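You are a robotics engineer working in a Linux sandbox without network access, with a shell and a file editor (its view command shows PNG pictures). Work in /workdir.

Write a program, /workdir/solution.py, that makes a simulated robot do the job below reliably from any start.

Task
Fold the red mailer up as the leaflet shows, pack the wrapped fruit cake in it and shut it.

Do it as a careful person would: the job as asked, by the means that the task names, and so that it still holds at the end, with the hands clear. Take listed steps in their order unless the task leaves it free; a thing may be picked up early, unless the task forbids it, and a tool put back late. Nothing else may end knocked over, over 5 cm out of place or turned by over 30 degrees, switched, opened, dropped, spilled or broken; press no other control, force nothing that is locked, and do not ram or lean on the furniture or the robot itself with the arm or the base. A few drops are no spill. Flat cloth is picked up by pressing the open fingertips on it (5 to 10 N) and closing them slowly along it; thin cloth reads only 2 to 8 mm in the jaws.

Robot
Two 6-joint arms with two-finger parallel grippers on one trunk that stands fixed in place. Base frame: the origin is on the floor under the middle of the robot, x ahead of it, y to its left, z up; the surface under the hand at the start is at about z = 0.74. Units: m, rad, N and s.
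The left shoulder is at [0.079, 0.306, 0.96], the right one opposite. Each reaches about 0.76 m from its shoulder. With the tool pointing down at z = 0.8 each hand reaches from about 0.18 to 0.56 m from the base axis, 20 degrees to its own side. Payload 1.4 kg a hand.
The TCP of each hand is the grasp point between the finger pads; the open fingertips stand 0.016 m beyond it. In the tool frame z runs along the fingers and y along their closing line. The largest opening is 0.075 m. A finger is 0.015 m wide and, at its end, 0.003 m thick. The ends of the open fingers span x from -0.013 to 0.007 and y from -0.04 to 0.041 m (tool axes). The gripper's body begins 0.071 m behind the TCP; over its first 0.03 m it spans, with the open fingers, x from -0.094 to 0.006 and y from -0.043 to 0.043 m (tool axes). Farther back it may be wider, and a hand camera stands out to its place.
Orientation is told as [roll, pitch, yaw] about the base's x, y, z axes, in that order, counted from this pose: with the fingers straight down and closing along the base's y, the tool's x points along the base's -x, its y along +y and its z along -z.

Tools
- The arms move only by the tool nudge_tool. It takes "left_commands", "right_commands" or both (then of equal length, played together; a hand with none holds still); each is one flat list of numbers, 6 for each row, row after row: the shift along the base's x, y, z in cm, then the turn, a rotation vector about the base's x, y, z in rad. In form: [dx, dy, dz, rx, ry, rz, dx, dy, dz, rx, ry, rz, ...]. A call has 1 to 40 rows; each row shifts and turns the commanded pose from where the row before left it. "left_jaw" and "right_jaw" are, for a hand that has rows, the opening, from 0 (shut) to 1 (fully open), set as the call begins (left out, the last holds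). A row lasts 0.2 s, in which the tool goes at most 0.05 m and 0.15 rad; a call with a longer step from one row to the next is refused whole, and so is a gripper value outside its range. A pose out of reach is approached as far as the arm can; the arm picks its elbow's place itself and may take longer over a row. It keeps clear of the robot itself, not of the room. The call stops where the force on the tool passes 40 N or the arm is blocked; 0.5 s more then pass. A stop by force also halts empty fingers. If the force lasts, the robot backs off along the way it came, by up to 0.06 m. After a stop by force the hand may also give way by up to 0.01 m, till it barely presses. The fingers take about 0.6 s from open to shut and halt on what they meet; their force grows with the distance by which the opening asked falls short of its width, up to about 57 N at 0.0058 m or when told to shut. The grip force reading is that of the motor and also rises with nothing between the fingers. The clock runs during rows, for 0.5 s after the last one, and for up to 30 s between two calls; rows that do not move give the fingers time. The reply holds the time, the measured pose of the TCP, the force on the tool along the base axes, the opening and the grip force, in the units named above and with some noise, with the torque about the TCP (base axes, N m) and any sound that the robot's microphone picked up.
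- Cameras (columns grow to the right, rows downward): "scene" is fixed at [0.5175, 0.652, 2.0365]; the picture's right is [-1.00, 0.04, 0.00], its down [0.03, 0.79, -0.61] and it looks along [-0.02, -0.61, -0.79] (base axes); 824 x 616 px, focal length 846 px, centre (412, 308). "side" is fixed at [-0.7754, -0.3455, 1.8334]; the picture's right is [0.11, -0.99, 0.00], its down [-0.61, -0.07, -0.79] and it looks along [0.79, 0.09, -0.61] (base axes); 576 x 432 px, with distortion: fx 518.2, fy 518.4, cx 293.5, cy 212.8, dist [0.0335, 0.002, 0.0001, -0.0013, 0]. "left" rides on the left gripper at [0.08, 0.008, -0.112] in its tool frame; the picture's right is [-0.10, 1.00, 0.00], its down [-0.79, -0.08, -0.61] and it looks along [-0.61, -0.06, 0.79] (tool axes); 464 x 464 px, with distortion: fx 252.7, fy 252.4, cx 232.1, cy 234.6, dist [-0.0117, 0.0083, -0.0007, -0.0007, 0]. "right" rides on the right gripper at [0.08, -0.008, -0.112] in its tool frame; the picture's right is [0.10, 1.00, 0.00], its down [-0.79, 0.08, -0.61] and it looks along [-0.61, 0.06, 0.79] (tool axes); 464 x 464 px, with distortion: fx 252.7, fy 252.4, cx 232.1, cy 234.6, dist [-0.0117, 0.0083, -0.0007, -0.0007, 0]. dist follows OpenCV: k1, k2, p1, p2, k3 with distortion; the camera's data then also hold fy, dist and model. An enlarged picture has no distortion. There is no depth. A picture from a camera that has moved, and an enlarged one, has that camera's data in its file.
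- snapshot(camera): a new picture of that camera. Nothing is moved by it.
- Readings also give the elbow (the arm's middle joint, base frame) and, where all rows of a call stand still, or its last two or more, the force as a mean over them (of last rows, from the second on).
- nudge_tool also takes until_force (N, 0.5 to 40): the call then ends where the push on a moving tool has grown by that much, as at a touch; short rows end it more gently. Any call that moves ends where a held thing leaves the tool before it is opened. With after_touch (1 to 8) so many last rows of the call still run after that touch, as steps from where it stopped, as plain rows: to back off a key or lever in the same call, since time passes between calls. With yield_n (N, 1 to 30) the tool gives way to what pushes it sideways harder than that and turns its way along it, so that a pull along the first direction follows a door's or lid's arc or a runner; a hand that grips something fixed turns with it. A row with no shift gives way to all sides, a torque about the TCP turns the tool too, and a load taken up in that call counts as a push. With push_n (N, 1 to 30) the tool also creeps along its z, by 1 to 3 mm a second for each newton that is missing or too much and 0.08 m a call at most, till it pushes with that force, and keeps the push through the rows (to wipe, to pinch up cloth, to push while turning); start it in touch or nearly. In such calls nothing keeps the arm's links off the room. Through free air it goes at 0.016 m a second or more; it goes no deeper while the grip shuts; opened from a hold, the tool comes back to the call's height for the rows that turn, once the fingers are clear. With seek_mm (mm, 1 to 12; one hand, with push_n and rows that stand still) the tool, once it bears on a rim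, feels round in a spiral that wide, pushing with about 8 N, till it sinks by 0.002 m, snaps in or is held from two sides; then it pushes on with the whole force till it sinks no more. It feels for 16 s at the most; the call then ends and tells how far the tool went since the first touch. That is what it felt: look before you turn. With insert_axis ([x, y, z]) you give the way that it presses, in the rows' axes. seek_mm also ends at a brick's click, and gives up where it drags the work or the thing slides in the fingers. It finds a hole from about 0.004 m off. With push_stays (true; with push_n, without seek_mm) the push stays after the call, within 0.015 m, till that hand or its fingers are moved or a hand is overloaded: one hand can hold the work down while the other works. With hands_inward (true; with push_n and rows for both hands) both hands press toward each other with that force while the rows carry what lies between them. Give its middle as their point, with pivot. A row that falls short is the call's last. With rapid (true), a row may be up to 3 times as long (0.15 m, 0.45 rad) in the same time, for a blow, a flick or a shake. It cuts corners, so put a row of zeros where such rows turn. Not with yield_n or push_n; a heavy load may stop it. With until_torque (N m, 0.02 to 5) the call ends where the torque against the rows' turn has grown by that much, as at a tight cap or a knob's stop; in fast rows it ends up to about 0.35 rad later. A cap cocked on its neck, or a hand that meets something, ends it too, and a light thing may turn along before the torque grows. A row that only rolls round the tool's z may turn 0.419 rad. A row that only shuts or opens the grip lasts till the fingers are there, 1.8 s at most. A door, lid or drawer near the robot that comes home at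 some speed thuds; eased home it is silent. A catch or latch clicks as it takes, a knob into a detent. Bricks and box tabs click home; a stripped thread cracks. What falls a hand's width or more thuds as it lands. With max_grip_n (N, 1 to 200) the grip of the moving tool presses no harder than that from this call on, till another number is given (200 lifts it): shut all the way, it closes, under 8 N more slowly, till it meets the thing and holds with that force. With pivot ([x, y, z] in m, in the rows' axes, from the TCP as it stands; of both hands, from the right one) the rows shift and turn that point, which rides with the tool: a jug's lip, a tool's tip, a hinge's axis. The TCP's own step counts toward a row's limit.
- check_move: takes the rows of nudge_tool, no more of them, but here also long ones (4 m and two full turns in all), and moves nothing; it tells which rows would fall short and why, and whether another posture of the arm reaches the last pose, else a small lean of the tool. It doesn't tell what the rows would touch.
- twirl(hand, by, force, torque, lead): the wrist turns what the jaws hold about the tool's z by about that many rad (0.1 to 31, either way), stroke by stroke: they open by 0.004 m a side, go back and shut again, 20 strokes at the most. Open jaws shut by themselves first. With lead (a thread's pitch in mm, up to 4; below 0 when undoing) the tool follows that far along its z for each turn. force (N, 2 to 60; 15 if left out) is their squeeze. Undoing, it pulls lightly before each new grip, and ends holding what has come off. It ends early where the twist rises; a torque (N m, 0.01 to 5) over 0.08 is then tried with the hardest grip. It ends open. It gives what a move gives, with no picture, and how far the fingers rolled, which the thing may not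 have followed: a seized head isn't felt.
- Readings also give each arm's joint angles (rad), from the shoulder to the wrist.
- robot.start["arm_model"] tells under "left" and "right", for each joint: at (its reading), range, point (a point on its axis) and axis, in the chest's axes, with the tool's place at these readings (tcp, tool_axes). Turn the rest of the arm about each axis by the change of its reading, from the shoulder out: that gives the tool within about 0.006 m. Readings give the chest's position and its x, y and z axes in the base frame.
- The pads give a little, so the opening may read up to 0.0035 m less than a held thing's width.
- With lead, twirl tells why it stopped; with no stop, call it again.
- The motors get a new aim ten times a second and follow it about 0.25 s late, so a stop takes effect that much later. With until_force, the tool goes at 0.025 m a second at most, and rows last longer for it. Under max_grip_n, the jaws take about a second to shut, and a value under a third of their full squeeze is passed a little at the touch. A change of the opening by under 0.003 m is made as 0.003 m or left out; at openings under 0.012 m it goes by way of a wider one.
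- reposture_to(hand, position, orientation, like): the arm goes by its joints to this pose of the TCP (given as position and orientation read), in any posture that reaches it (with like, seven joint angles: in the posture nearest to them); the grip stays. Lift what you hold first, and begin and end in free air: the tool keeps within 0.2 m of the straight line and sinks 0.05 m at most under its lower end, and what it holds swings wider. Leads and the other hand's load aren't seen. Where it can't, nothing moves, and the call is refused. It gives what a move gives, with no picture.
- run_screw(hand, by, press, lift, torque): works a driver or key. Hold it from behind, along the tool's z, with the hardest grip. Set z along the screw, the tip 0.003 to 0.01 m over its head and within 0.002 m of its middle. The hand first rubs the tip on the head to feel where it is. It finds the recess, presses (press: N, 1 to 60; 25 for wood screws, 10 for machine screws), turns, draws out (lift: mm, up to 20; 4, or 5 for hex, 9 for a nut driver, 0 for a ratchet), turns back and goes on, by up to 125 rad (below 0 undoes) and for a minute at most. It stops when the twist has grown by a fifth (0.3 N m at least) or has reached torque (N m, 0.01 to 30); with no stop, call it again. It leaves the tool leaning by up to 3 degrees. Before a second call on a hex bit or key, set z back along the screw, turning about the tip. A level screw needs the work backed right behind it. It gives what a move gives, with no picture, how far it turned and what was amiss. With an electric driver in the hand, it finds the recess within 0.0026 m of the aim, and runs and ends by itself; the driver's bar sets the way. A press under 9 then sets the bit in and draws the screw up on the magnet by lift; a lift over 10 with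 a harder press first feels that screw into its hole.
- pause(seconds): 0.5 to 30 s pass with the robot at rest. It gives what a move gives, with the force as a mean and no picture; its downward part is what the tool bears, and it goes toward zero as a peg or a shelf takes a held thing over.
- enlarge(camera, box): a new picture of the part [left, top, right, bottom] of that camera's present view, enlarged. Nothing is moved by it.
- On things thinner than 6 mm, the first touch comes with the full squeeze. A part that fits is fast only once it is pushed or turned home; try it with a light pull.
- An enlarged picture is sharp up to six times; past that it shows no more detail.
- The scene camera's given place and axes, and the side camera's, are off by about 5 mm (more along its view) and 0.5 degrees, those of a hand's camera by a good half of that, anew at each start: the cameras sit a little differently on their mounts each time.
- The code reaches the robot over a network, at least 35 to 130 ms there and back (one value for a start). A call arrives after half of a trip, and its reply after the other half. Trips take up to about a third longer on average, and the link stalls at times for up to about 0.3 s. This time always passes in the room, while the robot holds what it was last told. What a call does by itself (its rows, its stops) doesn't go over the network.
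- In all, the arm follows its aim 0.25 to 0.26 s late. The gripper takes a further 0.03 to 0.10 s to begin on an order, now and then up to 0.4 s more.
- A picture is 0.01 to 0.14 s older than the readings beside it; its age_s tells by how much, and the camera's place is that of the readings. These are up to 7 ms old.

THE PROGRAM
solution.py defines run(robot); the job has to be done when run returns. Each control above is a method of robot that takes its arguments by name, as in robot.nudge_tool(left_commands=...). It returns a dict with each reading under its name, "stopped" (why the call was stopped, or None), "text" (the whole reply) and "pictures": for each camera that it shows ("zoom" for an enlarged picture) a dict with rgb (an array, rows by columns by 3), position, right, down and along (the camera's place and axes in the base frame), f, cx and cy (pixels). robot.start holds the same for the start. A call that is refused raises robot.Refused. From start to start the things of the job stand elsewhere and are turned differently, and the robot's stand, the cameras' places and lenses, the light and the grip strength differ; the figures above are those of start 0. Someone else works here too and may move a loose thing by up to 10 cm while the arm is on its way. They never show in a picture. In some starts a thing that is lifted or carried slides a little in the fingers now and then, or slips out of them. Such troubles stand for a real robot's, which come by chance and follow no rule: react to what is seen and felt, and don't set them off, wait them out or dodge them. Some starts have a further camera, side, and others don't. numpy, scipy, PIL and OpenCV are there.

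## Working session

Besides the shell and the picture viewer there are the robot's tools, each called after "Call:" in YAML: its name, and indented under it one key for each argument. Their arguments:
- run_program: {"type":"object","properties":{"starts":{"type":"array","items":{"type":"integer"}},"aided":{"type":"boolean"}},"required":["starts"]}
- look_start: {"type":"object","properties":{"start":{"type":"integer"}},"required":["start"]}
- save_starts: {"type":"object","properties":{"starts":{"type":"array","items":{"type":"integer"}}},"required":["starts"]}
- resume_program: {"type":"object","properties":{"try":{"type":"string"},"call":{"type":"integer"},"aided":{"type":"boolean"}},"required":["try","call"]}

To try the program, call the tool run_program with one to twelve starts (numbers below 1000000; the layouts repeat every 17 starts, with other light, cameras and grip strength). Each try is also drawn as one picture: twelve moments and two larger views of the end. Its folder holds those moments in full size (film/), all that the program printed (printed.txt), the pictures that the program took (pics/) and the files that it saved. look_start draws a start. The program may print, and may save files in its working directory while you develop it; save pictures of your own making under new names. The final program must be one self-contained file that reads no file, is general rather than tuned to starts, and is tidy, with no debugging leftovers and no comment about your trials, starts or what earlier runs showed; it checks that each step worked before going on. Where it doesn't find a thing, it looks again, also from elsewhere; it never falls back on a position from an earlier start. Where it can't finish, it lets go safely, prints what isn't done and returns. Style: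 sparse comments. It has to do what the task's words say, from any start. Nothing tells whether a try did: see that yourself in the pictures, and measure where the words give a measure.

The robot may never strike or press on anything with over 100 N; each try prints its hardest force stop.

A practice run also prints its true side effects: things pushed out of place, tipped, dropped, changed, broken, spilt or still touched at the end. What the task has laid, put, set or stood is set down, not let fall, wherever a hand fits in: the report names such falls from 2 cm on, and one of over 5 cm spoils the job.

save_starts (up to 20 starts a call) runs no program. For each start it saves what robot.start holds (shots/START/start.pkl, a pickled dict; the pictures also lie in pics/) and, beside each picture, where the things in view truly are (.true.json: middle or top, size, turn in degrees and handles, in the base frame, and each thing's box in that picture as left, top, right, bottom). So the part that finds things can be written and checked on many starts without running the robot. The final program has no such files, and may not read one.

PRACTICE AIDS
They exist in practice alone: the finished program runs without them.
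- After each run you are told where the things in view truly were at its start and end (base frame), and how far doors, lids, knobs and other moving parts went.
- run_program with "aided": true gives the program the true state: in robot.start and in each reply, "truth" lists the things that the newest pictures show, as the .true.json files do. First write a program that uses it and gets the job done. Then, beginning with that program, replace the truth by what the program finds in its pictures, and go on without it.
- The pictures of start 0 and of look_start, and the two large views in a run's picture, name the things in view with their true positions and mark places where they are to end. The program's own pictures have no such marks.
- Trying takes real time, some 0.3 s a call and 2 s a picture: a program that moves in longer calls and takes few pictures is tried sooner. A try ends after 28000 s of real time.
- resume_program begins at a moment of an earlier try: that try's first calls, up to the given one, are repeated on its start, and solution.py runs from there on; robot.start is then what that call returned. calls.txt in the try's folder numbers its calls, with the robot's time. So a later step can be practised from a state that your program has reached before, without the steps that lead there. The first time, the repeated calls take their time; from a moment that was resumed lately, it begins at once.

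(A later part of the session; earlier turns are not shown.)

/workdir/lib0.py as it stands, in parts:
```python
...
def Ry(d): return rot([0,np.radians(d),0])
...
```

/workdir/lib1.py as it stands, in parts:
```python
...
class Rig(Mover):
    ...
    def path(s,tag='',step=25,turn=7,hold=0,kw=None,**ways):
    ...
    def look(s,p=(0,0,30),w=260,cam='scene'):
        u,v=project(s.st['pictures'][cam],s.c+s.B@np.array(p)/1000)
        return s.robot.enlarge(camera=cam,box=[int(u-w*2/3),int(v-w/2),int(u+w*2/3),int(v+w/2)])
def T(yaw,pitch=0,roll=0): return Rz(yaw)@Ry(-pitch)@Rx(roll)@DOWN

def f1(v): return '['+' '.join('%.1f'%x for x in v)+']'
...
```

```bash
cd /workdir; ls; cat lib0.py lib1.py; cat b.sh
```

```text
b.sh
cal2.pkl
calfit.py
e1.py
e2.py
e3.py
e4.py
e5.py
fing.py
lib0.py
lib1.py
mont.py
pics
rect0.py
runs
shots
solution.py
start0
stiff.py
top.py
v
vis0.py
import numpy as np, pickle, time, cv2
from scipy.spatial.transform import Rotation as Ro
DOWN=np.diag([-1.,1,-1])
def E(*a): return Ro.from_euler('xyz',a,degrees=True).as_matrix()@DOWN
def rot(v): return Ro.from_rotvec(v).as_matrix()
def rvec(R): return Ro.from_matrix(R).as_rotvec()
def pose(r,h): return np.array(r[h+'_position']), Ro.from_euler('xyz',r[h+'_orientation']).as_matrix()@DOWN
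def Rz(d): return rot([0,0,np.radians(d)])
def Ry(d): return rot([0,np.radians(d),0])
def Rx(d): return rot([np.radians(d),0,0])
IDX=[0,1,3,4,5,6]
class Arm:
    def __init__(s,start,h):
        m=start['arm_model'][h]; c=np.array(start['chest position'])
        s.at=np.array(m['at'])[IDX]; s.lim=np.array(m['range'])[IDX]
        s.pt=np.array(m['point'])[IDX]+c; s.ax=np.array(m['axis'])[IDX]; s.ax/=np.linalg.norm(s.ax,axis=1)[:,None]
        s.tcp=np.array(m['tcp'])+c; s.R=Ro.from_matrix(np.array(m['tool_axes']).T).as_matrix()
    def chain(s,q):
        R=np.eye(3); t=np.zeros(3); P=[];A=[]
        for i in range(6):
            p=R@s.pt[i]+t; a=R@s.ax[i]; P.append(p);A.append(a)
            Q=cv2.Rodrigues(a*(q[i]-s.at[i]))[0]; R=Q@R; t=Q@(t-p)+p
        return R@s.tcp+t,R@s.R,np.array(P),np.array(A)
    def fk(s,q): return s.chain(q)[:2]
    def jac(s,q):
        p,R,P,A=s.chain(q); return np.vstack([np.cross(A,p-P).T,A.T])
    def ik(s,p,R,q0=None,it=40):
        q=np.array(s.at if q0 is None else q0,float)
        for _ in range(it):
            p1,R1,P,A=s.chain(q); e=np.r_[p-p1,0.2*cv2.Rodrigues(R@R1.T)[0].ravel()]
            if np.linalg.norm(e)<2e-4: break
            J=np.vstack([np.cross(A,p1-P).T,0.2*A.T])
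            d=np.linalg.solve(J.T@J+1e-4*np.eye(6),J.T@e); d*=min(1,0.5/np.abs(d).max())
            q=np.clip(q+d,s.lim[:,0],s.lim[:,1])
        return q,np.linalg.norm(e)
def joints(r,h): return np.array(r[h+'_joint angles'])[IDX]
def project(c,P):
    d=np.asarray(P)-c['position']; z=d@c['along']; x=d@c['right']/z; y=d@c['down']/z
    if 'dist' in c:
        k1,k2,p1,p2,k3=c['dist']; r2=x*x+y*y; g=1+r2*(k1+r2*(k2+r2*k3))
        x,y=x*g+2*p1*x*y+p2*(r2+2*x*x),y*g+p1*(r2+2*y*y)+2*p2*x*y
    return np.stack([x*c['f']+c['cx'],y*c.get('fy',c['f'])+c['cy']],-1)
class Mover:
    def __init__(s,robot):
        s.robot=robot; s.r=robot.start; s.cmd={h:pose(s.r,h) for h in ('left','right')}
    def go(s,step=0.03,turn=0.12,hold=0,kw=None,**tg):
        n=1; kw=dict(kw or {})
        for h,(p,R) in tg.items():
            n=max(n,int(np.ceil(np.linalg.norm(np.array(p)-s.cmd[h][0])/step)),int(np.ceil(np.linalg.norm(rvec(R@s.cmd[h][1].T))/turn)))
        for h,(p,R) in tg.items():
            row=list((np.array(p)-s.cmd[h][0])/n*100)+list(rvec(R@s.cmd[h][1].T)/n)
            kw[h+'_commands']=[float(x) for x in row]*n+[0]*6*hold
            s.cmd[h]=(np.array(p,float),R)
        s.r=s.robot.nudge_tool(**kw)
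        if s.r['stopped']: print('STOP',s.r['stopped'])
        return s.r
    def zoom(s,p,w=150,cam='scene'):
        u,v=project(s.robot.start['pictures'][cam],p)
        return s.robot.enlarge(camera=cam,box=[int(u-w*2/3),int(v-w/2),int(u+w*2/3),int(v+w/2)])
LOG=[]
DQ={'right':np.radians([-0.6,1.2,-1.5,2.2,1.4,-1.4]),'left':np.radians([0,-0.8,1.8,-1.8,-0.3,4.2])}
SH={'red mailer ':'','right ':'R','left ':'L','front ':'f','back ':'b',' wall':'W','wall':'W','outer':'o','inner':'i',' ':''}
def short(n):
    for a,b in SH.items(): n=n.replace(a,b)
    return n
class Rig(Mover):
    def __init__(s,robot,cen,psi,start=None):
        Mover.__init__(s,robot); s.st=start or robot.start; s.arm={h:Arm(s.st,h) for h in DQ}; s.c=np.r_[cen,0.74]; s.B=Rz(psi); s.at={h:s.tip(h) for h in DQ}
    def tip(s,h):
        q=joints(s.r,h); p,R=s.arm[h].fk(q+DQ[h]); p0,R0=s.arm[h].fk(q); p=p+pose(s.r,h)[0]-p0
        return s.B.T@(p+R[:,2]*0.016-s.c)*1000,s.B.T@R
    def tocmd(s,h,p,R,q):
        R=s.B@R; q,e=s.arm[h].ik(s.c+s.B@np.array(p)/1000-R[:,2]*0.016,R,q)
        if e>0.002: print('IK',h,np.round(p),round(e,4),np.round(q,2))
        return s.arm[h].fk(q-DQ[h]),q
    def path(s,tag='',step=25,turn=7,hold=0,kw=None,**ways):
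        kw=dict(kw or {}); rows={}
        for h,w in ways.items():
            q=joints(s.r,h); rows[h]=[]
            for p,R in w:
                p=np.array(p,float); p0,R0=s.at[h]; R=R0 if R is None else R; v=rvec(R@R0.T)
                n=max(1,int(np.ceil(np.linalg.norm(p-p0)/step)),int(np.ceil(np.degrees(np.linalg.norm(v))/turn)))
                for k in range(1,n+1):
                    (a,A),q=s.tocmd(h,p0+(p-p0)*k/n,rot(v*k/n)@R0,q)
                    rows[h].append([float(x) for x in np.r_[(a-s.cmd[h][0])*100,rvec(A@s.cmd[h][1].T)]]); s.cmd[h]=(a,A)
                s.at[h]=(p,R)
        n=max(map(len,rows.values()))+hold
        for i in range(0,n,40):
            for h in rows: kw[h+'_commands']=sum((rows[h]+[[0]*6]*n)[i:min(n,i+40)],[])
            s.r=s.robot.nudge_tool(**kw)
            if 'out of reach' in s.r['text']: s.say('CLAMP',ways); raise RuntimeError('clamp')
            if s.r['stopped']:
                for h in rows:
                    if 'until_force' in kw:
                        d=np.array(rows[h][-1][:3]); d/=np.linalg.norm(d); k=d*(d@(pose(s.r,h)[0]-s.cmd[h][0])); s.cmd[h]=(s.cmd[h][0]+k,s.cmd[h][1]); s.at[h]=(s.at[h][0]+1000*s.B.T@k,s.at[h][1])
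                    else: s.cmd[h]=pose(s.r,h); s.at[h]=s.tip(h)
                break
        LOG.append((dict(s.cmd),{k:v for k,v in s.r.items() if k!='pictures'},hold)); pickle.dump(LOG,open('log.pkl','wb'))
        if tag or (s.r['stopped'] and 'until_force' not in kw): s.say(tag,ways)
    def say(s,tag,hs=('left','right')):
        o=tag
        for h in hs: o+=' %s tip%s err%s F%s'%(h[0],f1(s.tip(h)[0]),f1(s.tip(h)[0]-s.at[h][0]),f1(s.B.T@s.r.get(h+'_mean force',s.r[h+'_ft_force'])))
        for l in s.r['text'].split('\n'):
            if not l.startswith(('t:','left_','right_','left joints','right joints','chest','stops so','stopped')): o+=' <'+l+'>'
        print(o,(s.r['stopped'] or '')[:60],s.truth())
    def truth(s):
        o=''
        for t in s.r.get('truth',[]):
            if t['name']=='red mailer': o='box%s %s/%s '%(np.round(s.B.T@(t['centre']-s.c)*1000).astype(int),t['yaw']+90,t['tilt'])+o
            elif abs(t.get('now',0))>0.5: o+='%s=%d '%(short(t['name']),t['now'])
        return o
    def look(s,p=(0,0,30),w=260,cam='scene'):
        u,v=project(s.st['pictures'][cam],s.c+s.B@np.array(p)/1000)
        return s.robot.enlarge(camera=cam,box=[int(u-w*2/3),int(v-w/2),int(u+w*2/3),int(v+w/2)])
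def T(yaw,pitch=0,roll=0): return Rz(yaw)@Ry(-pitch)@Rx(roll)@DOWN

def f1(v): return '['+' '.join('%.1f'%x for x in v)+']'
def touch(M,h,p,f=3):
    """go down at p until the force grows; returns the tip's z"""
    M.path(**{h:[(p,None)]},hold=1)
    M.path(**{h:[(np.r_[p[:2],-14],None)]},step=2,kw=dict(until_force=f))
    return M.tip(h)[0][2]
cat lib0.py lib1.py $1 > solution.py
```

```bash
cd /workdir; cat e5.py; cat stiff.py; cat vis0.py; cat calfit.py
```

```text
def ang(M,n):
    return [t['now'] for t in M.r['truth'] if t['name']=='red mailer '+n][0]
def run(robot):
    M=Rig(robot,[0.37,-0.065],-27); rng=np.random.default_rng(0)
    M.path(right=[((-170,-150,160),T(90,0))],left=[((150,200,160),T(-20,20))],kw=dict(left_jaw=0,right_jaw=0))
    for h,p,R in (('left',(150,200),T(-20,20)),('right',(-160,-190),T(90,0))):
        M.path(**{h:[((*p,14),R)]}); M.path(**{h:[((*p,-2),R)]},step=1,hold=2)
        for i in range(14):
            M.path(**{h:[((*(p+rng.uniform(-8,8,2)),rng.uniform(-5,-1)),rot(rng.uniform(-.04,.04,3))@R)]},step=3,hold=2)
        M.path(**{h:[((*p,150),R)]})
    pickle.dump(LOG,open('log1.pkl','wb'))
    M.path(right=[((-100,-250,200),T(60,0))])
    h='left'; y=30
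    def PB(xa,za,w,tilt):
        R=Ry(tilt)@T(-90,0); return (np.array([xa,y,za])+Ry(tilt)@[-w/2-1.5,0,0],R)
    M.path(left=[PB(-53,40,75,-2)],kw=dict(left_jaw=1))
    M.path(left=[PB(-53,12,75,-2)])
    M.path('down',left=[PB(-53,-2,75,-2)],step=1,hold=2)
    M.path('shut',left=[PB(-53,-2,69,-2)],hold=8,kw=dict(left_jaw=0,max_grip_n=8)); print(M.r['left_opening'],M.r['left_grasp_force'])
    M.look((-80,30,10),130)
    for t in (2,6,10,15,20,30):
        M.path('t%d'%t,left=[PB(-53,-3,M.r['left_opening']*1000,t)],turn=1,hold=2); print(M.r['left_opening'],M.r['left_grasp_force'],M.r['left_torque'])
    M.look((-80,30,10),130)
    M.path('open',left=[PB(-53,-3,75,30)],hold=5,kw=dict(left_jaw=1))
    M.path('up',left=[PB(-53,60,75,30)],hold=5)
from lib0 import *
import sys
np.set_printoptions(precision=2,suppress=True,linewidth=200)
L=pickle.load(open(sys.argv[1]+'/log1.pkl','rb')); s=pickle.load(open('shots/2/start.pkl','rb'))
for h in ('left','right'):
    A=Arm(s,h); D=[];Tq=[]
    for cmd,r,hold in L:
        if not hold or r['stopped'] or r[h+'_position'][2]>0.79: continue
        q=joints(r,h); qc,_=A.ik(*cmd[h],q); qm,_=A.ik(*pose(r,h),q); J=A.jac(q)
        tau=-J.T@np.r_[r.get(h+'_mean force',r[h+'_ft_force']),r[h+'_torque']]
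        D.append(qc-qm);Tq.append(tau)
    D=np.array(D);Tq=np.array(Tq); print(h,len(D))
    for j in range(6):
        k,b=np.polyfit(D[:,j],Tq[:,j],1); print(j,'k %.1f b %.2f res %.2f spread %.2f'%(k,b,np.std(Tq[:,j]-k*D[:,j]-b),Tq[:,j].std()))
from lib0 import *
def half_outline():
    return [(-124,0.0),]
H=[(-113.5,0),(-115,5.5),(-119,9.3),(-124,10.6),(-124,105),(-122,105),(-120.3,136),(-106.5,161),(-68,161),(-64.3,157),(-62.7,157),(-62.7,171.3),(-58.7,171.3),(-55.8,237.5),(-44,237.5),(-42,240.5),(-22,240.5),(-20,237.5),
   (20,237.5),(22,240.5),(42,240.5),(44,237.5),(55.8,237.5),(58.7,171.3),(62.7,171.3),(62.7,157),(64.3,157),(68,161),(106.5,161),(120.3,136),(122,105),(124.5,105),(124.5,96.6),(127,96.6),(128,104),(133,115),(143,126),(158,138),(177,149.7),(218,149.7),(236.5,96.6),(243.5,96.6),(243.5,91.6),(277,91.6),(286,90),(293,85),(297.5,78),(299,70),(299,0)]
OUT=np.array(H+[(x,-y) for x,y in H[-2:0:-1]])/1000
SLOTS=[np.array([(a,b),(a,d),(c,d),(c,b)])/1000 for a,c in ((-45,-19.5),(19.5,45)) for b,d in ((98.6,103.3),(-103.3,-98.6))]
def samples(step=0.005):
    P=[];N=[]
    for a,b in zip(OUT,np.roll(OUT,-1,0)):
        L=np.linalg.norm(b-a)
        if L<0.007: continue
        t=(b-a)/L; n=max(1,int(L/step))
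        for k in range(n):
            p=a+t*L*(k+.5)/n
            if abs(abs(p[0])-0.0627)<0.001 and abs(p[1])<0.163: continue
            P.append(p);N.append([-t[1],t[0]])
    return np.array(P),np.array(N)
def redness(rgb):
    f=rgb.astype('f4'); return (f[...,0]-f[...,1])/(f.sum(2)+30)
def moved(c,x,piv=None):
    c=dict(c); Q=rot(x[3:6]); piv=c['position'] if piv is None else piv
    c['position']=Q@(c['position']-piv)+piv+x[:3]
    for k in ('right','down','along'): c[k]=Q@c[k]
    return c
def samp(im,uv):
    return cv2.remap(im,(uv[...,0]).astype('f4'),(uv[...,1]).astype('f4'),cv2.INTER_LINEAR,borderMode=cv2.BORDER_CONSTANT,borderValue=np.nan)
def fit_cam(c,cen,psi,mask=None,x=None,off=0.0):
    P,N=samples(); R=Rz(psi)
    W=np.c_[P,np.full(len(P),0.743)]@R.T+np.r_[cen,0]; W2=W+0.001*np.c_[N,0*N[:,0]]@R.T
    f=c['rgb'].astype('f4'); red=cv2.GaussianBlur(f[...,0]-f[...,1],(0,0),0.7); rn=redness(c['rgb'])
    if mask is not None: red[mask]=np.nan
    x=np.zeros(6) if x is None else x
    for rng in (25,18,12,8,5,4,4,4):
        cc=moved(c,x); uv=project(cc,W)-off; Tg=project(cc,W+0.001*np.c_[-N[:,1],N[:,0],0*N[:,0]]@R.T)-off-uv
        n=np.c_[Tg[:,1],-Tg[:,0]]; n/=np.linalg.norm(n,axis=1)[:,None]; n*=np.sign(((project(cc,W2)-off-uv)*n).sum(1))[:,None]
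        s=np.arange(-rng-2,rng+2.1,0.5); pr=samp(red,uv[:,None]+s[None,:,None]*n[:,None])
        g=pr[:,:-4]-pr[:,4:]; g=np.nan_to_num(g,nan=-1); k=np.clip(g.argmax(1),1,g.shape[1]-2); i=np.arange(len(k))
        a,b,d=g[i,k-1],g[i,k],g[i,k+1]; sub=np.clip(0.5*(a-d)/np.minimum(a-2*b+d,-1e-6),-1,1)
        e=s[k+2]+0.5*sub; ok=(b>20)&(a>0)&(d>0)&((W-cc['position'])@cc['along']>0.03)
        tgt=uv+e[:,None]*n
        for it in range(4):
            F=lambda x:((project(moved(c,x),W)-off-tgt)*n).sum(1)[ok]
            r=F(x); J=np.array([(F(x+1e-5*np.eye(6)[j])-r)/1e-5 for j in range(6)]).T
            w=1/(1+(r/max(0.6,rng/5))**2); Lm=np.diag([1/0.02**2]*3+[1/0.08**2]*3)
            x=x-np.linalg.solve(J.T@(J*w[:,None])+Lm,J.T@(w*r)+Lm@x)
    return x,ok.sum(),np.median(np.abs(r)),np.mean(np.abs(r)<1)
def grip_mask(rgb):
    f=cv2.GaussianBlur(rgb.astype('f4'),(0,0),1); m=((np.abs(f[...,0]-f[...,2])<25)&(f.max(2)<105)&(f[...,0]>=f[...,2]-2)).astype('u1'); m[:170]=0
    return cv2.dilate(m,np.ones((7,7)))>0
def draw(c,cen,psi):
    im=c['rgb'][...,::-1].copy()
    for poly in [OUT]+SLOTS:
        Q=np.vstack([a+(b-a)*np.linspace(0,1,10)[:,None] for a,b in zip(poly,np.roll(poly,-1,0))])
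        W=np.c_[Q,np.full(len(Q),0.743)]@Rz(psi).T+np.r_[cen,0]
        cv2.polylines(im,[np.int32(project(c,W)*16)],True,(0,255,0),1,cv2.LINE_AA,4)
    return im
if __name__=='__main__':
    from mont import mont
    log,cal=pickle.load(open('runs/005_start2/log.pkl','rb'))
    ims=[];res=[]
    for h,cmd,r,sn in cal:
        c=sn['pictures'][h]; x,n,med,fr=fit_cam(c,[0.37,-0.065],-27,grip_mask(c['rgb']))
        p,R=pose(r,h); dp=rot(x[3:])@(p-c['position'])+c['position']+x[:3]-p
        print(h[0],'track',np.round((p-cmd[0])*1000),'dTCP',np.round(dp*1000,1),'drot',np.round(np.degrees(x[3:]),1),'tool',np.round(R.T@np.degrees(x[3:]),1),n,round(med,2),round(fr,2),np.round(joints(r,h),2))
        ims.append(draw(moved(c,x),[0.37,-0.065],-27)); res.append((h,joints(r,h),p,R,dp,x[3:]))
    pickle.dump(res,open('cal2.pkl','wb'))
    mont(ims[:4]+ims[10:14],'v/m.png',4,480)
from lib0 import *
np.set_printoptions(precision=1,suppress=True,linewidth=200)
res=pickle.load(open('cal2.pkl','rb')); s=pickle.load(open('shots/2/start.pkl','rb'))
for h in ('right','left'):
    A=Arm(s,h); rows=[];b=[]; prev=None
    for hh,q,p,R,dp,dr in res:
        if hh!=h: continue
        J=A.jac(q); M=np.zeros((6,6)); M[:3,:3]=R; M[3:,3:]=R
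        W=np.diag([1,1,1,.2,.2,.2])
        print(' dq',np.degrees(np.linalg.solve(J,np.r_[dp,dr])), 'dir',None if prev is None else np.sign(np.round(q-prev,2))); prev=q
        rows.append(W@np.c_[J,M]); b.append(W@np.r_[dp,dr])
    Am=np.vstack(rows); b=np.concatenate(b); L=np.diag([.001/.05]*6+[.001/.003]*3+[.001/.006]*3)
    x=np.linalg.lstsq(np.vstack([Am,L]),np.r_[b,np.zeros(12)],rcond=None)[0]
    print(h,np.degrees(x[:6]),x[6:9]*1000,np.degrees(x[9:])); print((b-Am@x).reshape(-1,6)*[1000,1000,1000,286,286,286])
```

```bash
cd /workdir; ls start0/pics v runs; cat mont.py; cat top.py; cat shots/2/pics/000_scene.true.json | head -c 5000
```

```text
runs:
002_start16
003_start2
004_start2
005_start2
006_start2
007_start2
008_start2
009_start2
010_start2
011_start2
012_start2
013_start2
014_start2
015_start2

start0/pics:
000_left.json
000_left.png
000_right.json
000_right.png
000_scene.json
000_scene.png
000_side.json
000_side.png

v:
all0.png
all1.png
all2.png
leaf.png
m.png
m2.png
rect.png
import cv2,glob,sys,numpy as np
def mont(files,out,cols=3,w=600,label=True):
    ims=[]
    for f in files:
        im=cv2.imread(f) if isinstance(f,str) else f
        s=min(w/im.shape[1],w*0.75/im.shape[0]) if im.shape[0]!=im.shape[1] else w*0.75/im.shape[0]
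        im=cv2.resize(im,None,fx=s,fy=s,interpolation=cv2.INTER_AREA if s<1 else cv2.INTER_CUBIC)
        c=np.zeros((int(w*.75)+1,w+1,3),np.uint8); c[:im.shape[0],:im.shape[1]]=im
        if label and isinstance(f,str): cv2.putText(c,f.split('/')[-1][:-4],(3,14),0,0.5,(0,255,255),1)
        ims.append(c)
    while len(ims)%cols: ims.append(ims[0]*0)
    cv2.imwrite(out,np.vstack([np.hstack(ims[i:i+cols]) for i in range(0,len(ims),cols)]))
if __name__=='__main__':
    mont(sys.argv[3:],'v/m.png',int(sys.argv[1]),int(sys.argv[2]))
from lib0 import *
from mont import mont
import json,sys
def truth(i):
    T={}
    for cam in ['scene','side','left','right']:
        try:
            for t in json.load(open(f'shots/{i}/pics/000_{cam}.true.json'))['things']: T.setdefault(t['name'],t)
        except FileNotFoundError: pass
    return T
def top(c,z,k=400,x0=-0.2,x1=1.0,y0=-0.8,y1=0.6):
    X,Y=np.meshgrid(np.arange(x1,x0,-1/k),np.arange(y1,y0,-1/k),indexing='ij')
    uv=project(c,np.dstack([X,Y,X*0+z])).astype('f4')
    im=cv2.remap(c['rgb'][...,::-1],uv[...,0],uv[...,1],cv2.INTER_LINEAR)
    for x in np.arange(x0,x1,.1): cv2.line(im,(0,int((x1-x)*k)),(9999,int((x1-x)*k)),(0,255,0) if abs(x)<.01 else (0,130,130))
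    for y in np.arange(y0,y1,.1): cv2.line(im,(int((y1-y)*k),0),(int((y1-y)*k),9999),(0,255,0) if abs(y)<.01 else (0,130,130))
    return im
if __name__=='__main__':
    S=lambda i:pickle.load(open(f'shots/{i}/start.pkl','rb'))['pictures']
    ims=[top(S(i)['scene'],0.893,x1=0.4) for i in (6,2,13)]
    a=np.hstack(ims)
    ims=[top(S(i)['scene'],0.74) for i in (9,2,13,0,5,14)]
    cv2.imwrite('v/m.png',np.vstack([a,np.hstack(ims[:3]),np.hstack(ims[3:])]))
{"time_s": 0.0, "things": [{"name": "red mailer", "centre": [0.37, -0.065, 0.741], "size": [0.216, 0.123, 0.003], "yaw": -117.0, "tilt": 0, "foot_top_z": [0.74, 0.743], "box": [353, 261, 503, 367]}, {"name": "wrapped fruit cake", "centre": [0.632, 0.167, 0.759], "size": [0.15, 0.055, 0.038], "yaw": 20.0, "tilt": 0, "foot_top_z": [0.74, 0.778], "box": [552, 402, 639, 515]}, {"name": "red mailer inside", "top": [0.374, -0.066, 0.743], "size": [0.172, 0.096], "yaw": -117.0}, {"name": "red mailer left front ear", "centre": [0.35, 0.095, 0.741], "handles": [[0.363, 0.113, 0.741]], "moves": "turns", "axis": [0.89, -0.46, 0.0], "pivot": [0.335, 0.072, 0.741], "now": -0.0, "shut_open": [90.0, 0.0], "box": [502, 281, 543, 319]}, {"name": "red mailer right outer wall", "centre": [0.306, -0.189, 0.741], "moves": "turns", "axis": [-0.89, 0.46, 0.0], "pivot": [0.321, -0.161, 0.741], "now": 0.0, "shut_open": [90.0, 0.0], "box": [320, 247, 388, 314]}, {"name": "red mailer right front ear", "centre": [0.228, -0.14, 0.741], "handles": [[0.222, -0.162, 0.741]], "moves": "turns", "axis": [-0.89, 0.46, 0.0], "pivot": [0.239, -0.115, 0.741], "now": -0.0, "shut_open": [90.0, 0.0], "box": [364, 232, 406, 261]}, {"name": "red mailer right wall top", "centre": [0.29, -0.22, 0.741], "moves": "turns", "axis": [-0.89, 0.46, 0.0], "pivot": [0.292,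 -0.217, 0.741], "now": 0.0, "shut_open": [90.0, 0.0], "box": [318, 248, 356, 298]}, {"name": "red mailer front wall", "centre": [0.288, -0.022, 0.741], "moves": "turns", "axis": [0.46, 0.89, 0.0], "pivot": [0.316, -0.036, 0.741], "now": 0.0, "shut_open": [90.0, 0.0], "box": [390, 237, 516, 308]}, {"name": "red mailer right inner wall", "centre": [0.275, -0.25, 0.741], "handles": [[0.264, -0.271, 0.741]], "moves": "turns", "axis": [-0.89, 0.46, 0.0], "pivot": [0.289, -0.223, 0.741], "now": 0.0, "shut_open": [90.0, 0.0], "box": [289, 237, 353, 296]}, {"name": "red mailer right back ear", "centre": [0.391, -0.224, 0.741], "handles": [[0.378, -0.242, 0.741]], "moves": "turns", "axis": [-0.89, 0.46, 0.0], "pivot": [0.406, -0.201, 0.741], "now": 0.0, "shut_open": [90.0, 0.0], "box": [311, 303, 354, 342]}, {"name": "red mailer left outer wall", "centre": [0.435, 0.06, 0.741], "moves": "turns", "axis": [0.89, -0.46, 0.0], "pivot": [0.42, 0.032, 0.741], "now": 0.0, "shut_open": [90.0, 0.0], "box": [472, 308, 539, 384]}, {"name": "red mailer left wall top", "centre": [0.451, 0.091, 0.741], "moves": "turns", "axis": [0.89, -0.46, 0.0], "pivot": [0.449, 0.088, 0.741], "now": 0.0, "shut_open": [90.0, 0.0], "box": [510, 324, 541, 383]}, {"name": "red mailer back wall", "centre": [0.453, -0.107, 0.741], "moves": "turns", "axis": [-0.46, -0.89, 0.0], "pivot": [0.425, -0.093, 0.741], "now": -0.0, "shut_open": [90.0, 0.0], "box": [335, 314, 470, 398]}, {"name": "red mailer left inner wall", "centre": [0.466, 0.121, 0.741], "handles": [[0.477, 0.142, 0.741]], "moves": "turns", "axis": [0.89, -0.46, 0.0], "pivot": [0.452, 0.094, 0.741], "now": 0.0, "shut_open": [90.0, 0.0], "box": [514, 326, 576, 398]}, {"name": "red mailer right lid wing", "centre": [0.48, -0.256, 0.741], "handles": [[0.481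, -0.282, 0.741]], "moves": "turns", "axis": [-0.89, 0.46, 0.0], "pivot": [0.489, -0.234, 0.741], "now": 0.0, "shut_open": [90.0, 0.0], "box": [279, 344, 338, 401]}, {"name": "red mailer lid", "centre": [0.534, -0.149, 0.741], "moves": "turns", "axis": [-0.46, -0.89, 0.0], "pivot": [0.481, -0.122, 0.741], "now": -0.0, "shut_open": [90.0, 0.0], "box": [298, 345, 448, 462]}]}
```

View /workdir/start0/pics/000_scene.png

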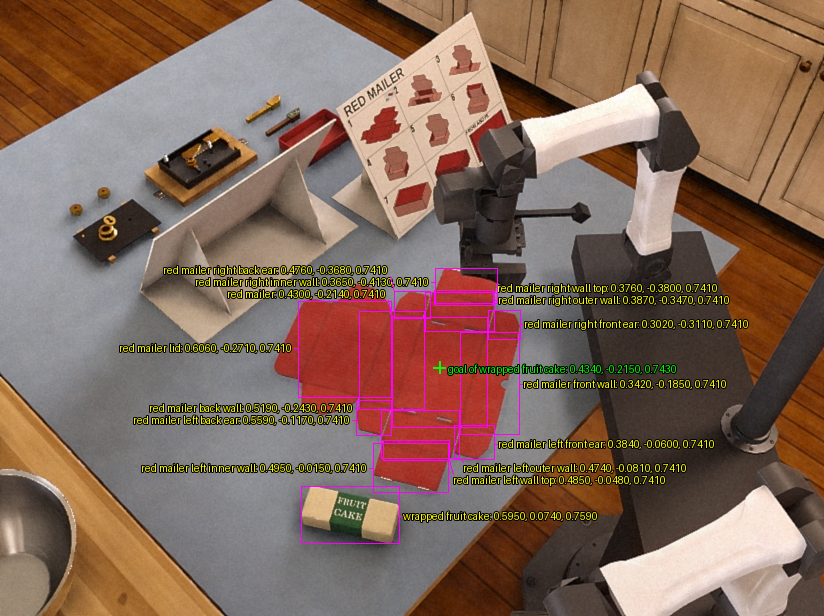

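View /workdir/v/leaf.png

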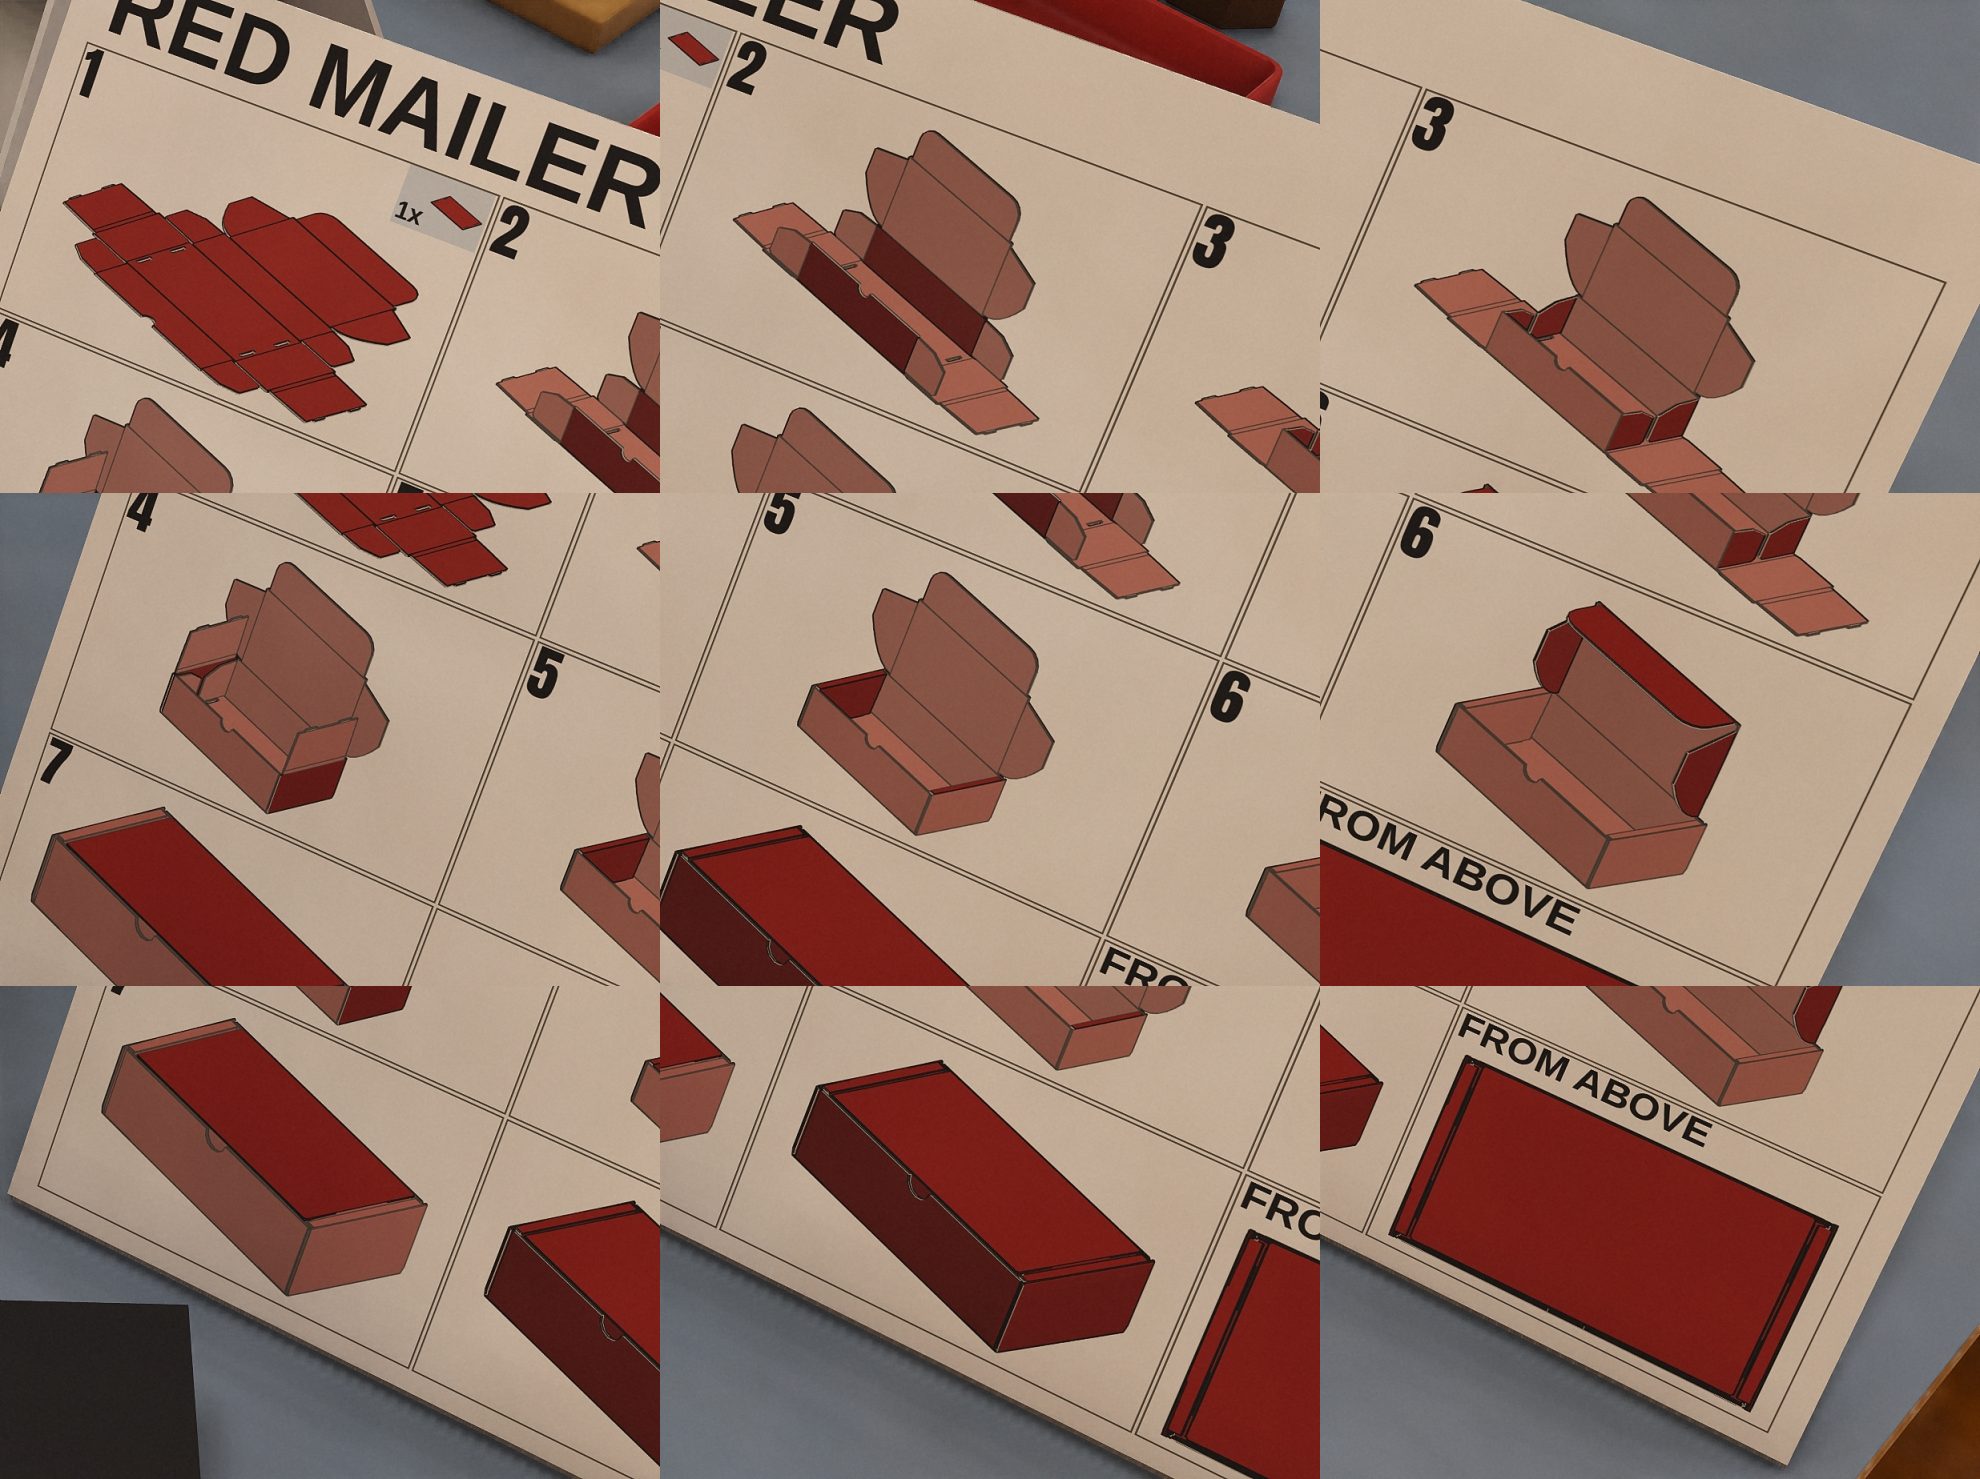

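```bash
cd /workdir; cat runs/014_start2/printed.txt | cut -c1-220 | head -60; python3 - <<'E'
import json,glob
seen={}
for f in glob.glob('shots/2/pics/*.true.json'):
    for t in json.load(open(f))['things']:
        seen[t['name']]=t
for n,t in seen.items(): print(n,t.get('shut_open'),t.get('handles'))
E
```

```text
hold r tip[-1.5 -70.5 3.5] err[-1.5 -0.5 4.5] F[-2.5 -10.4 30.1]  box[0 1 1] -27.0/0 
closed 0 z0 -0.6 F 7.1| 1.3,1.7 F-2,1; 1.9,1.6 F-3,1; 4.3,2.2 F-5,1; 7.5,2.8 F-5,2;| up 8.3,3.2 F-4,1 a0.0; 24.0,4.7 F-1,-0 a0.0; 26.1,7.4 F-0,-1 a0.0; 27.8,12.6 F0,-1 a0.0; 27.6,19.5 F0,-0 a0.0; rest box[5 4 1] -29.0/0 
closed -10 z0 -0.2 F 6.3| -3.1,0.3 F-3,2; 3.8,1.0 F-4,1; 5.9,0.8 F-4,0; 8.1,0.1 F-6,4;| up 9.0,1.5 F-2,0 a0.2; 9.5,2.9 F-2,-1 a1.6; 10.3,5.5 F-3,-2 a3.6; 26.2,13.4 F-1,-1 a0.9; 27.5,20.9 F0,-1 a0.9; rest box[9 6 1] -31.0
closed -22 z0 -0.2 F 12.8| -4.9,0.4 F-9,11; -4.5,0.2 F-12,16; -4.2,0.0 F-13,18; -3.7,-0.1 F-15,17;| up 26.5,10.5 F-1,-0 a0.5; 27.2,12.8 F-0,-0 a0.5; 28.4,15.5 F1,-1 a0.5; 28.1,20.5 F-0,-1 a0.5; 29.0,27.7 F1,-1 a0.5; rest
open -6 z0 0.0 F 5.0| 3.5,2.0 F-1,-0; 4.4,0.5 F-3,0; 5.9,0.1 F-4,1; 11.4,0.2 F-4,-1;| up 11.3,0.4 F-2,0 a0.1; 14.8,1.9 F-1,2 a0.0; 23.4,4.8 F0,-2 a0.0; 23.2,7.0 F1,-2 a0.0; 22.2,11.4 F0,-2 a0.0; rest box[16  9  1] -35.0/
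open -18 z0 -1.7 F 20.7| -5.5,-0.7 F-7,19; -4.7,-1.8 F-7,17; -3.5,-2.5 F-8,14; -2.2,-3.2 F-7,7;| up 10.8,0.6 F-2,-0 a0.1; 11.2,1.4 F-2,-1 a0.7; 16.2,5.8 F-1,-2 a0.9; 15.9,9.5 F-2,-3 a0.9; 14.9,18.0 F-3,-3 a0.9; rest box[
 l tip[-80.3 55.9 22.1] err[0.0 0.0 0.0] F[-3.3 -1.7 9.1] stopped in row 5 (left hand): the force on the tool passed i box[19 11  1] -36.0/0 fW=0 
 l tip[-78.9 55.9 19.4] err[0.0 0.0 0.0] F[-3.7 -2.4 10.3] stopped in row 3 (left hand): the force on the tool passed i box[19 11  1] -36.0/0 fW=0 
 l tip[-77.8 55.9 18.4] err[0.0 0.0 0.0] F[-1.9 -2.2 7.1] stopped in row 13 (left hand): the force on the tool passed  box[19 11  1] -36.0/0 fW=0 
open -35 z0 -1.7 F 28.8| -6.1,0.6 F-3,9; -4.0,-1.7 F-20,30; -4.6,-2.1 F-4,10; -3.6,-3.2 F-2,7;| up 26.4,10.7 F-1,0 a0.3; 26.0,11.9 F-1,-1 a0.3; 25.6,13.4 F1,-1 a0.3; 26.5,19.7 F-1,-0 a0.3; 28.1,27.6 F-0,-0 a0.3; rest box
red mailer None None
wrapped fruit cake None None
red mailer inside None None
red mailer left front ear [90.0, 0.0] [[0.363, 0.113, 0.741]]
red mailer right outer wall [90.0, 0.0] None
red mailer right front ear [90.0, 0.0] [[0.222, -0.162, 0.741]]
red mailer right wall top [90.0, 0.0] None
red mailer front wall [90.0, 0.0] None
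red mailer right inner wall [90.0, 0.0] [[0.264, -0.271, 0.741]]
red mailer right back ear [90.0, 0.0] [[0.378, -0.242, 0.741]]
red mailer left outer wall [90.0, 0.0] None
red mailer left wall top [90.0, 0.0] None
red mailer back wall [90.0, 0.0] None
red mailer left inner wall [90.0, 0.0] [[0.477, 0.142, 0.741]]
red mailer right lid wing [90.0, 0.0] [[0.481, -0.282, 0.741]]
red mailer lid [90.0, 0.0] None
```

```bash
cd /workdir; cat > e6.py <<'E'
def run(robot):
    M=Rig(robot,[0.37,-0.065],-27)
    h='left'; y=30
    def PB(xa,za,w,tilt):
        R=Ry(tilt)@T(-90,0); return (np.array([xa,y,za])+Ry(tilt)@[-w/2-1.5,0,0],R)
    def g(): print('   w %.1f g %.1f'%(M.r['left_opening']*1000,M.r['left_grasp_force']),f1(M.B.T@M.r['left_torque']*100))
    M.path(left=[((-60,120,170),T(-70,0))],right=[((-0,-280,230),T(40,0))],kw=dict(left_jaw=1))
    M.path(left=[PB(-53,40,75,-2)],kw=dict(left_jaw=1))
    M.path(left=[PB(-53,12,75,-2)])
    M.path('down',left=[PB(-53,-2,75,-2)],step=1,hold=2)
    M.path('shut',left=[PB(-53,-2,69,-2)],hold=8,kw=dict(left_jaw=0,max_grip_n=8)); g()
    M.look((-80,30,10),130)
    for t in (2,6,10,15,20,30):
        M.path('t%d'%t,left=[PB(-53,-3,M.r['left_opening']*1000,t)],turn=1,hold=2); g()
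    M.look((-80,30,10),130)
    M.path('open',left=[PB(-53,-3,75,30)],hold=5,kw=dict(left_jaw=1))
    M.path('up',left=[PB(-53,60,75,30)],hold=5)
E
sh b.sh e6.py
```

```text
(no output)
```

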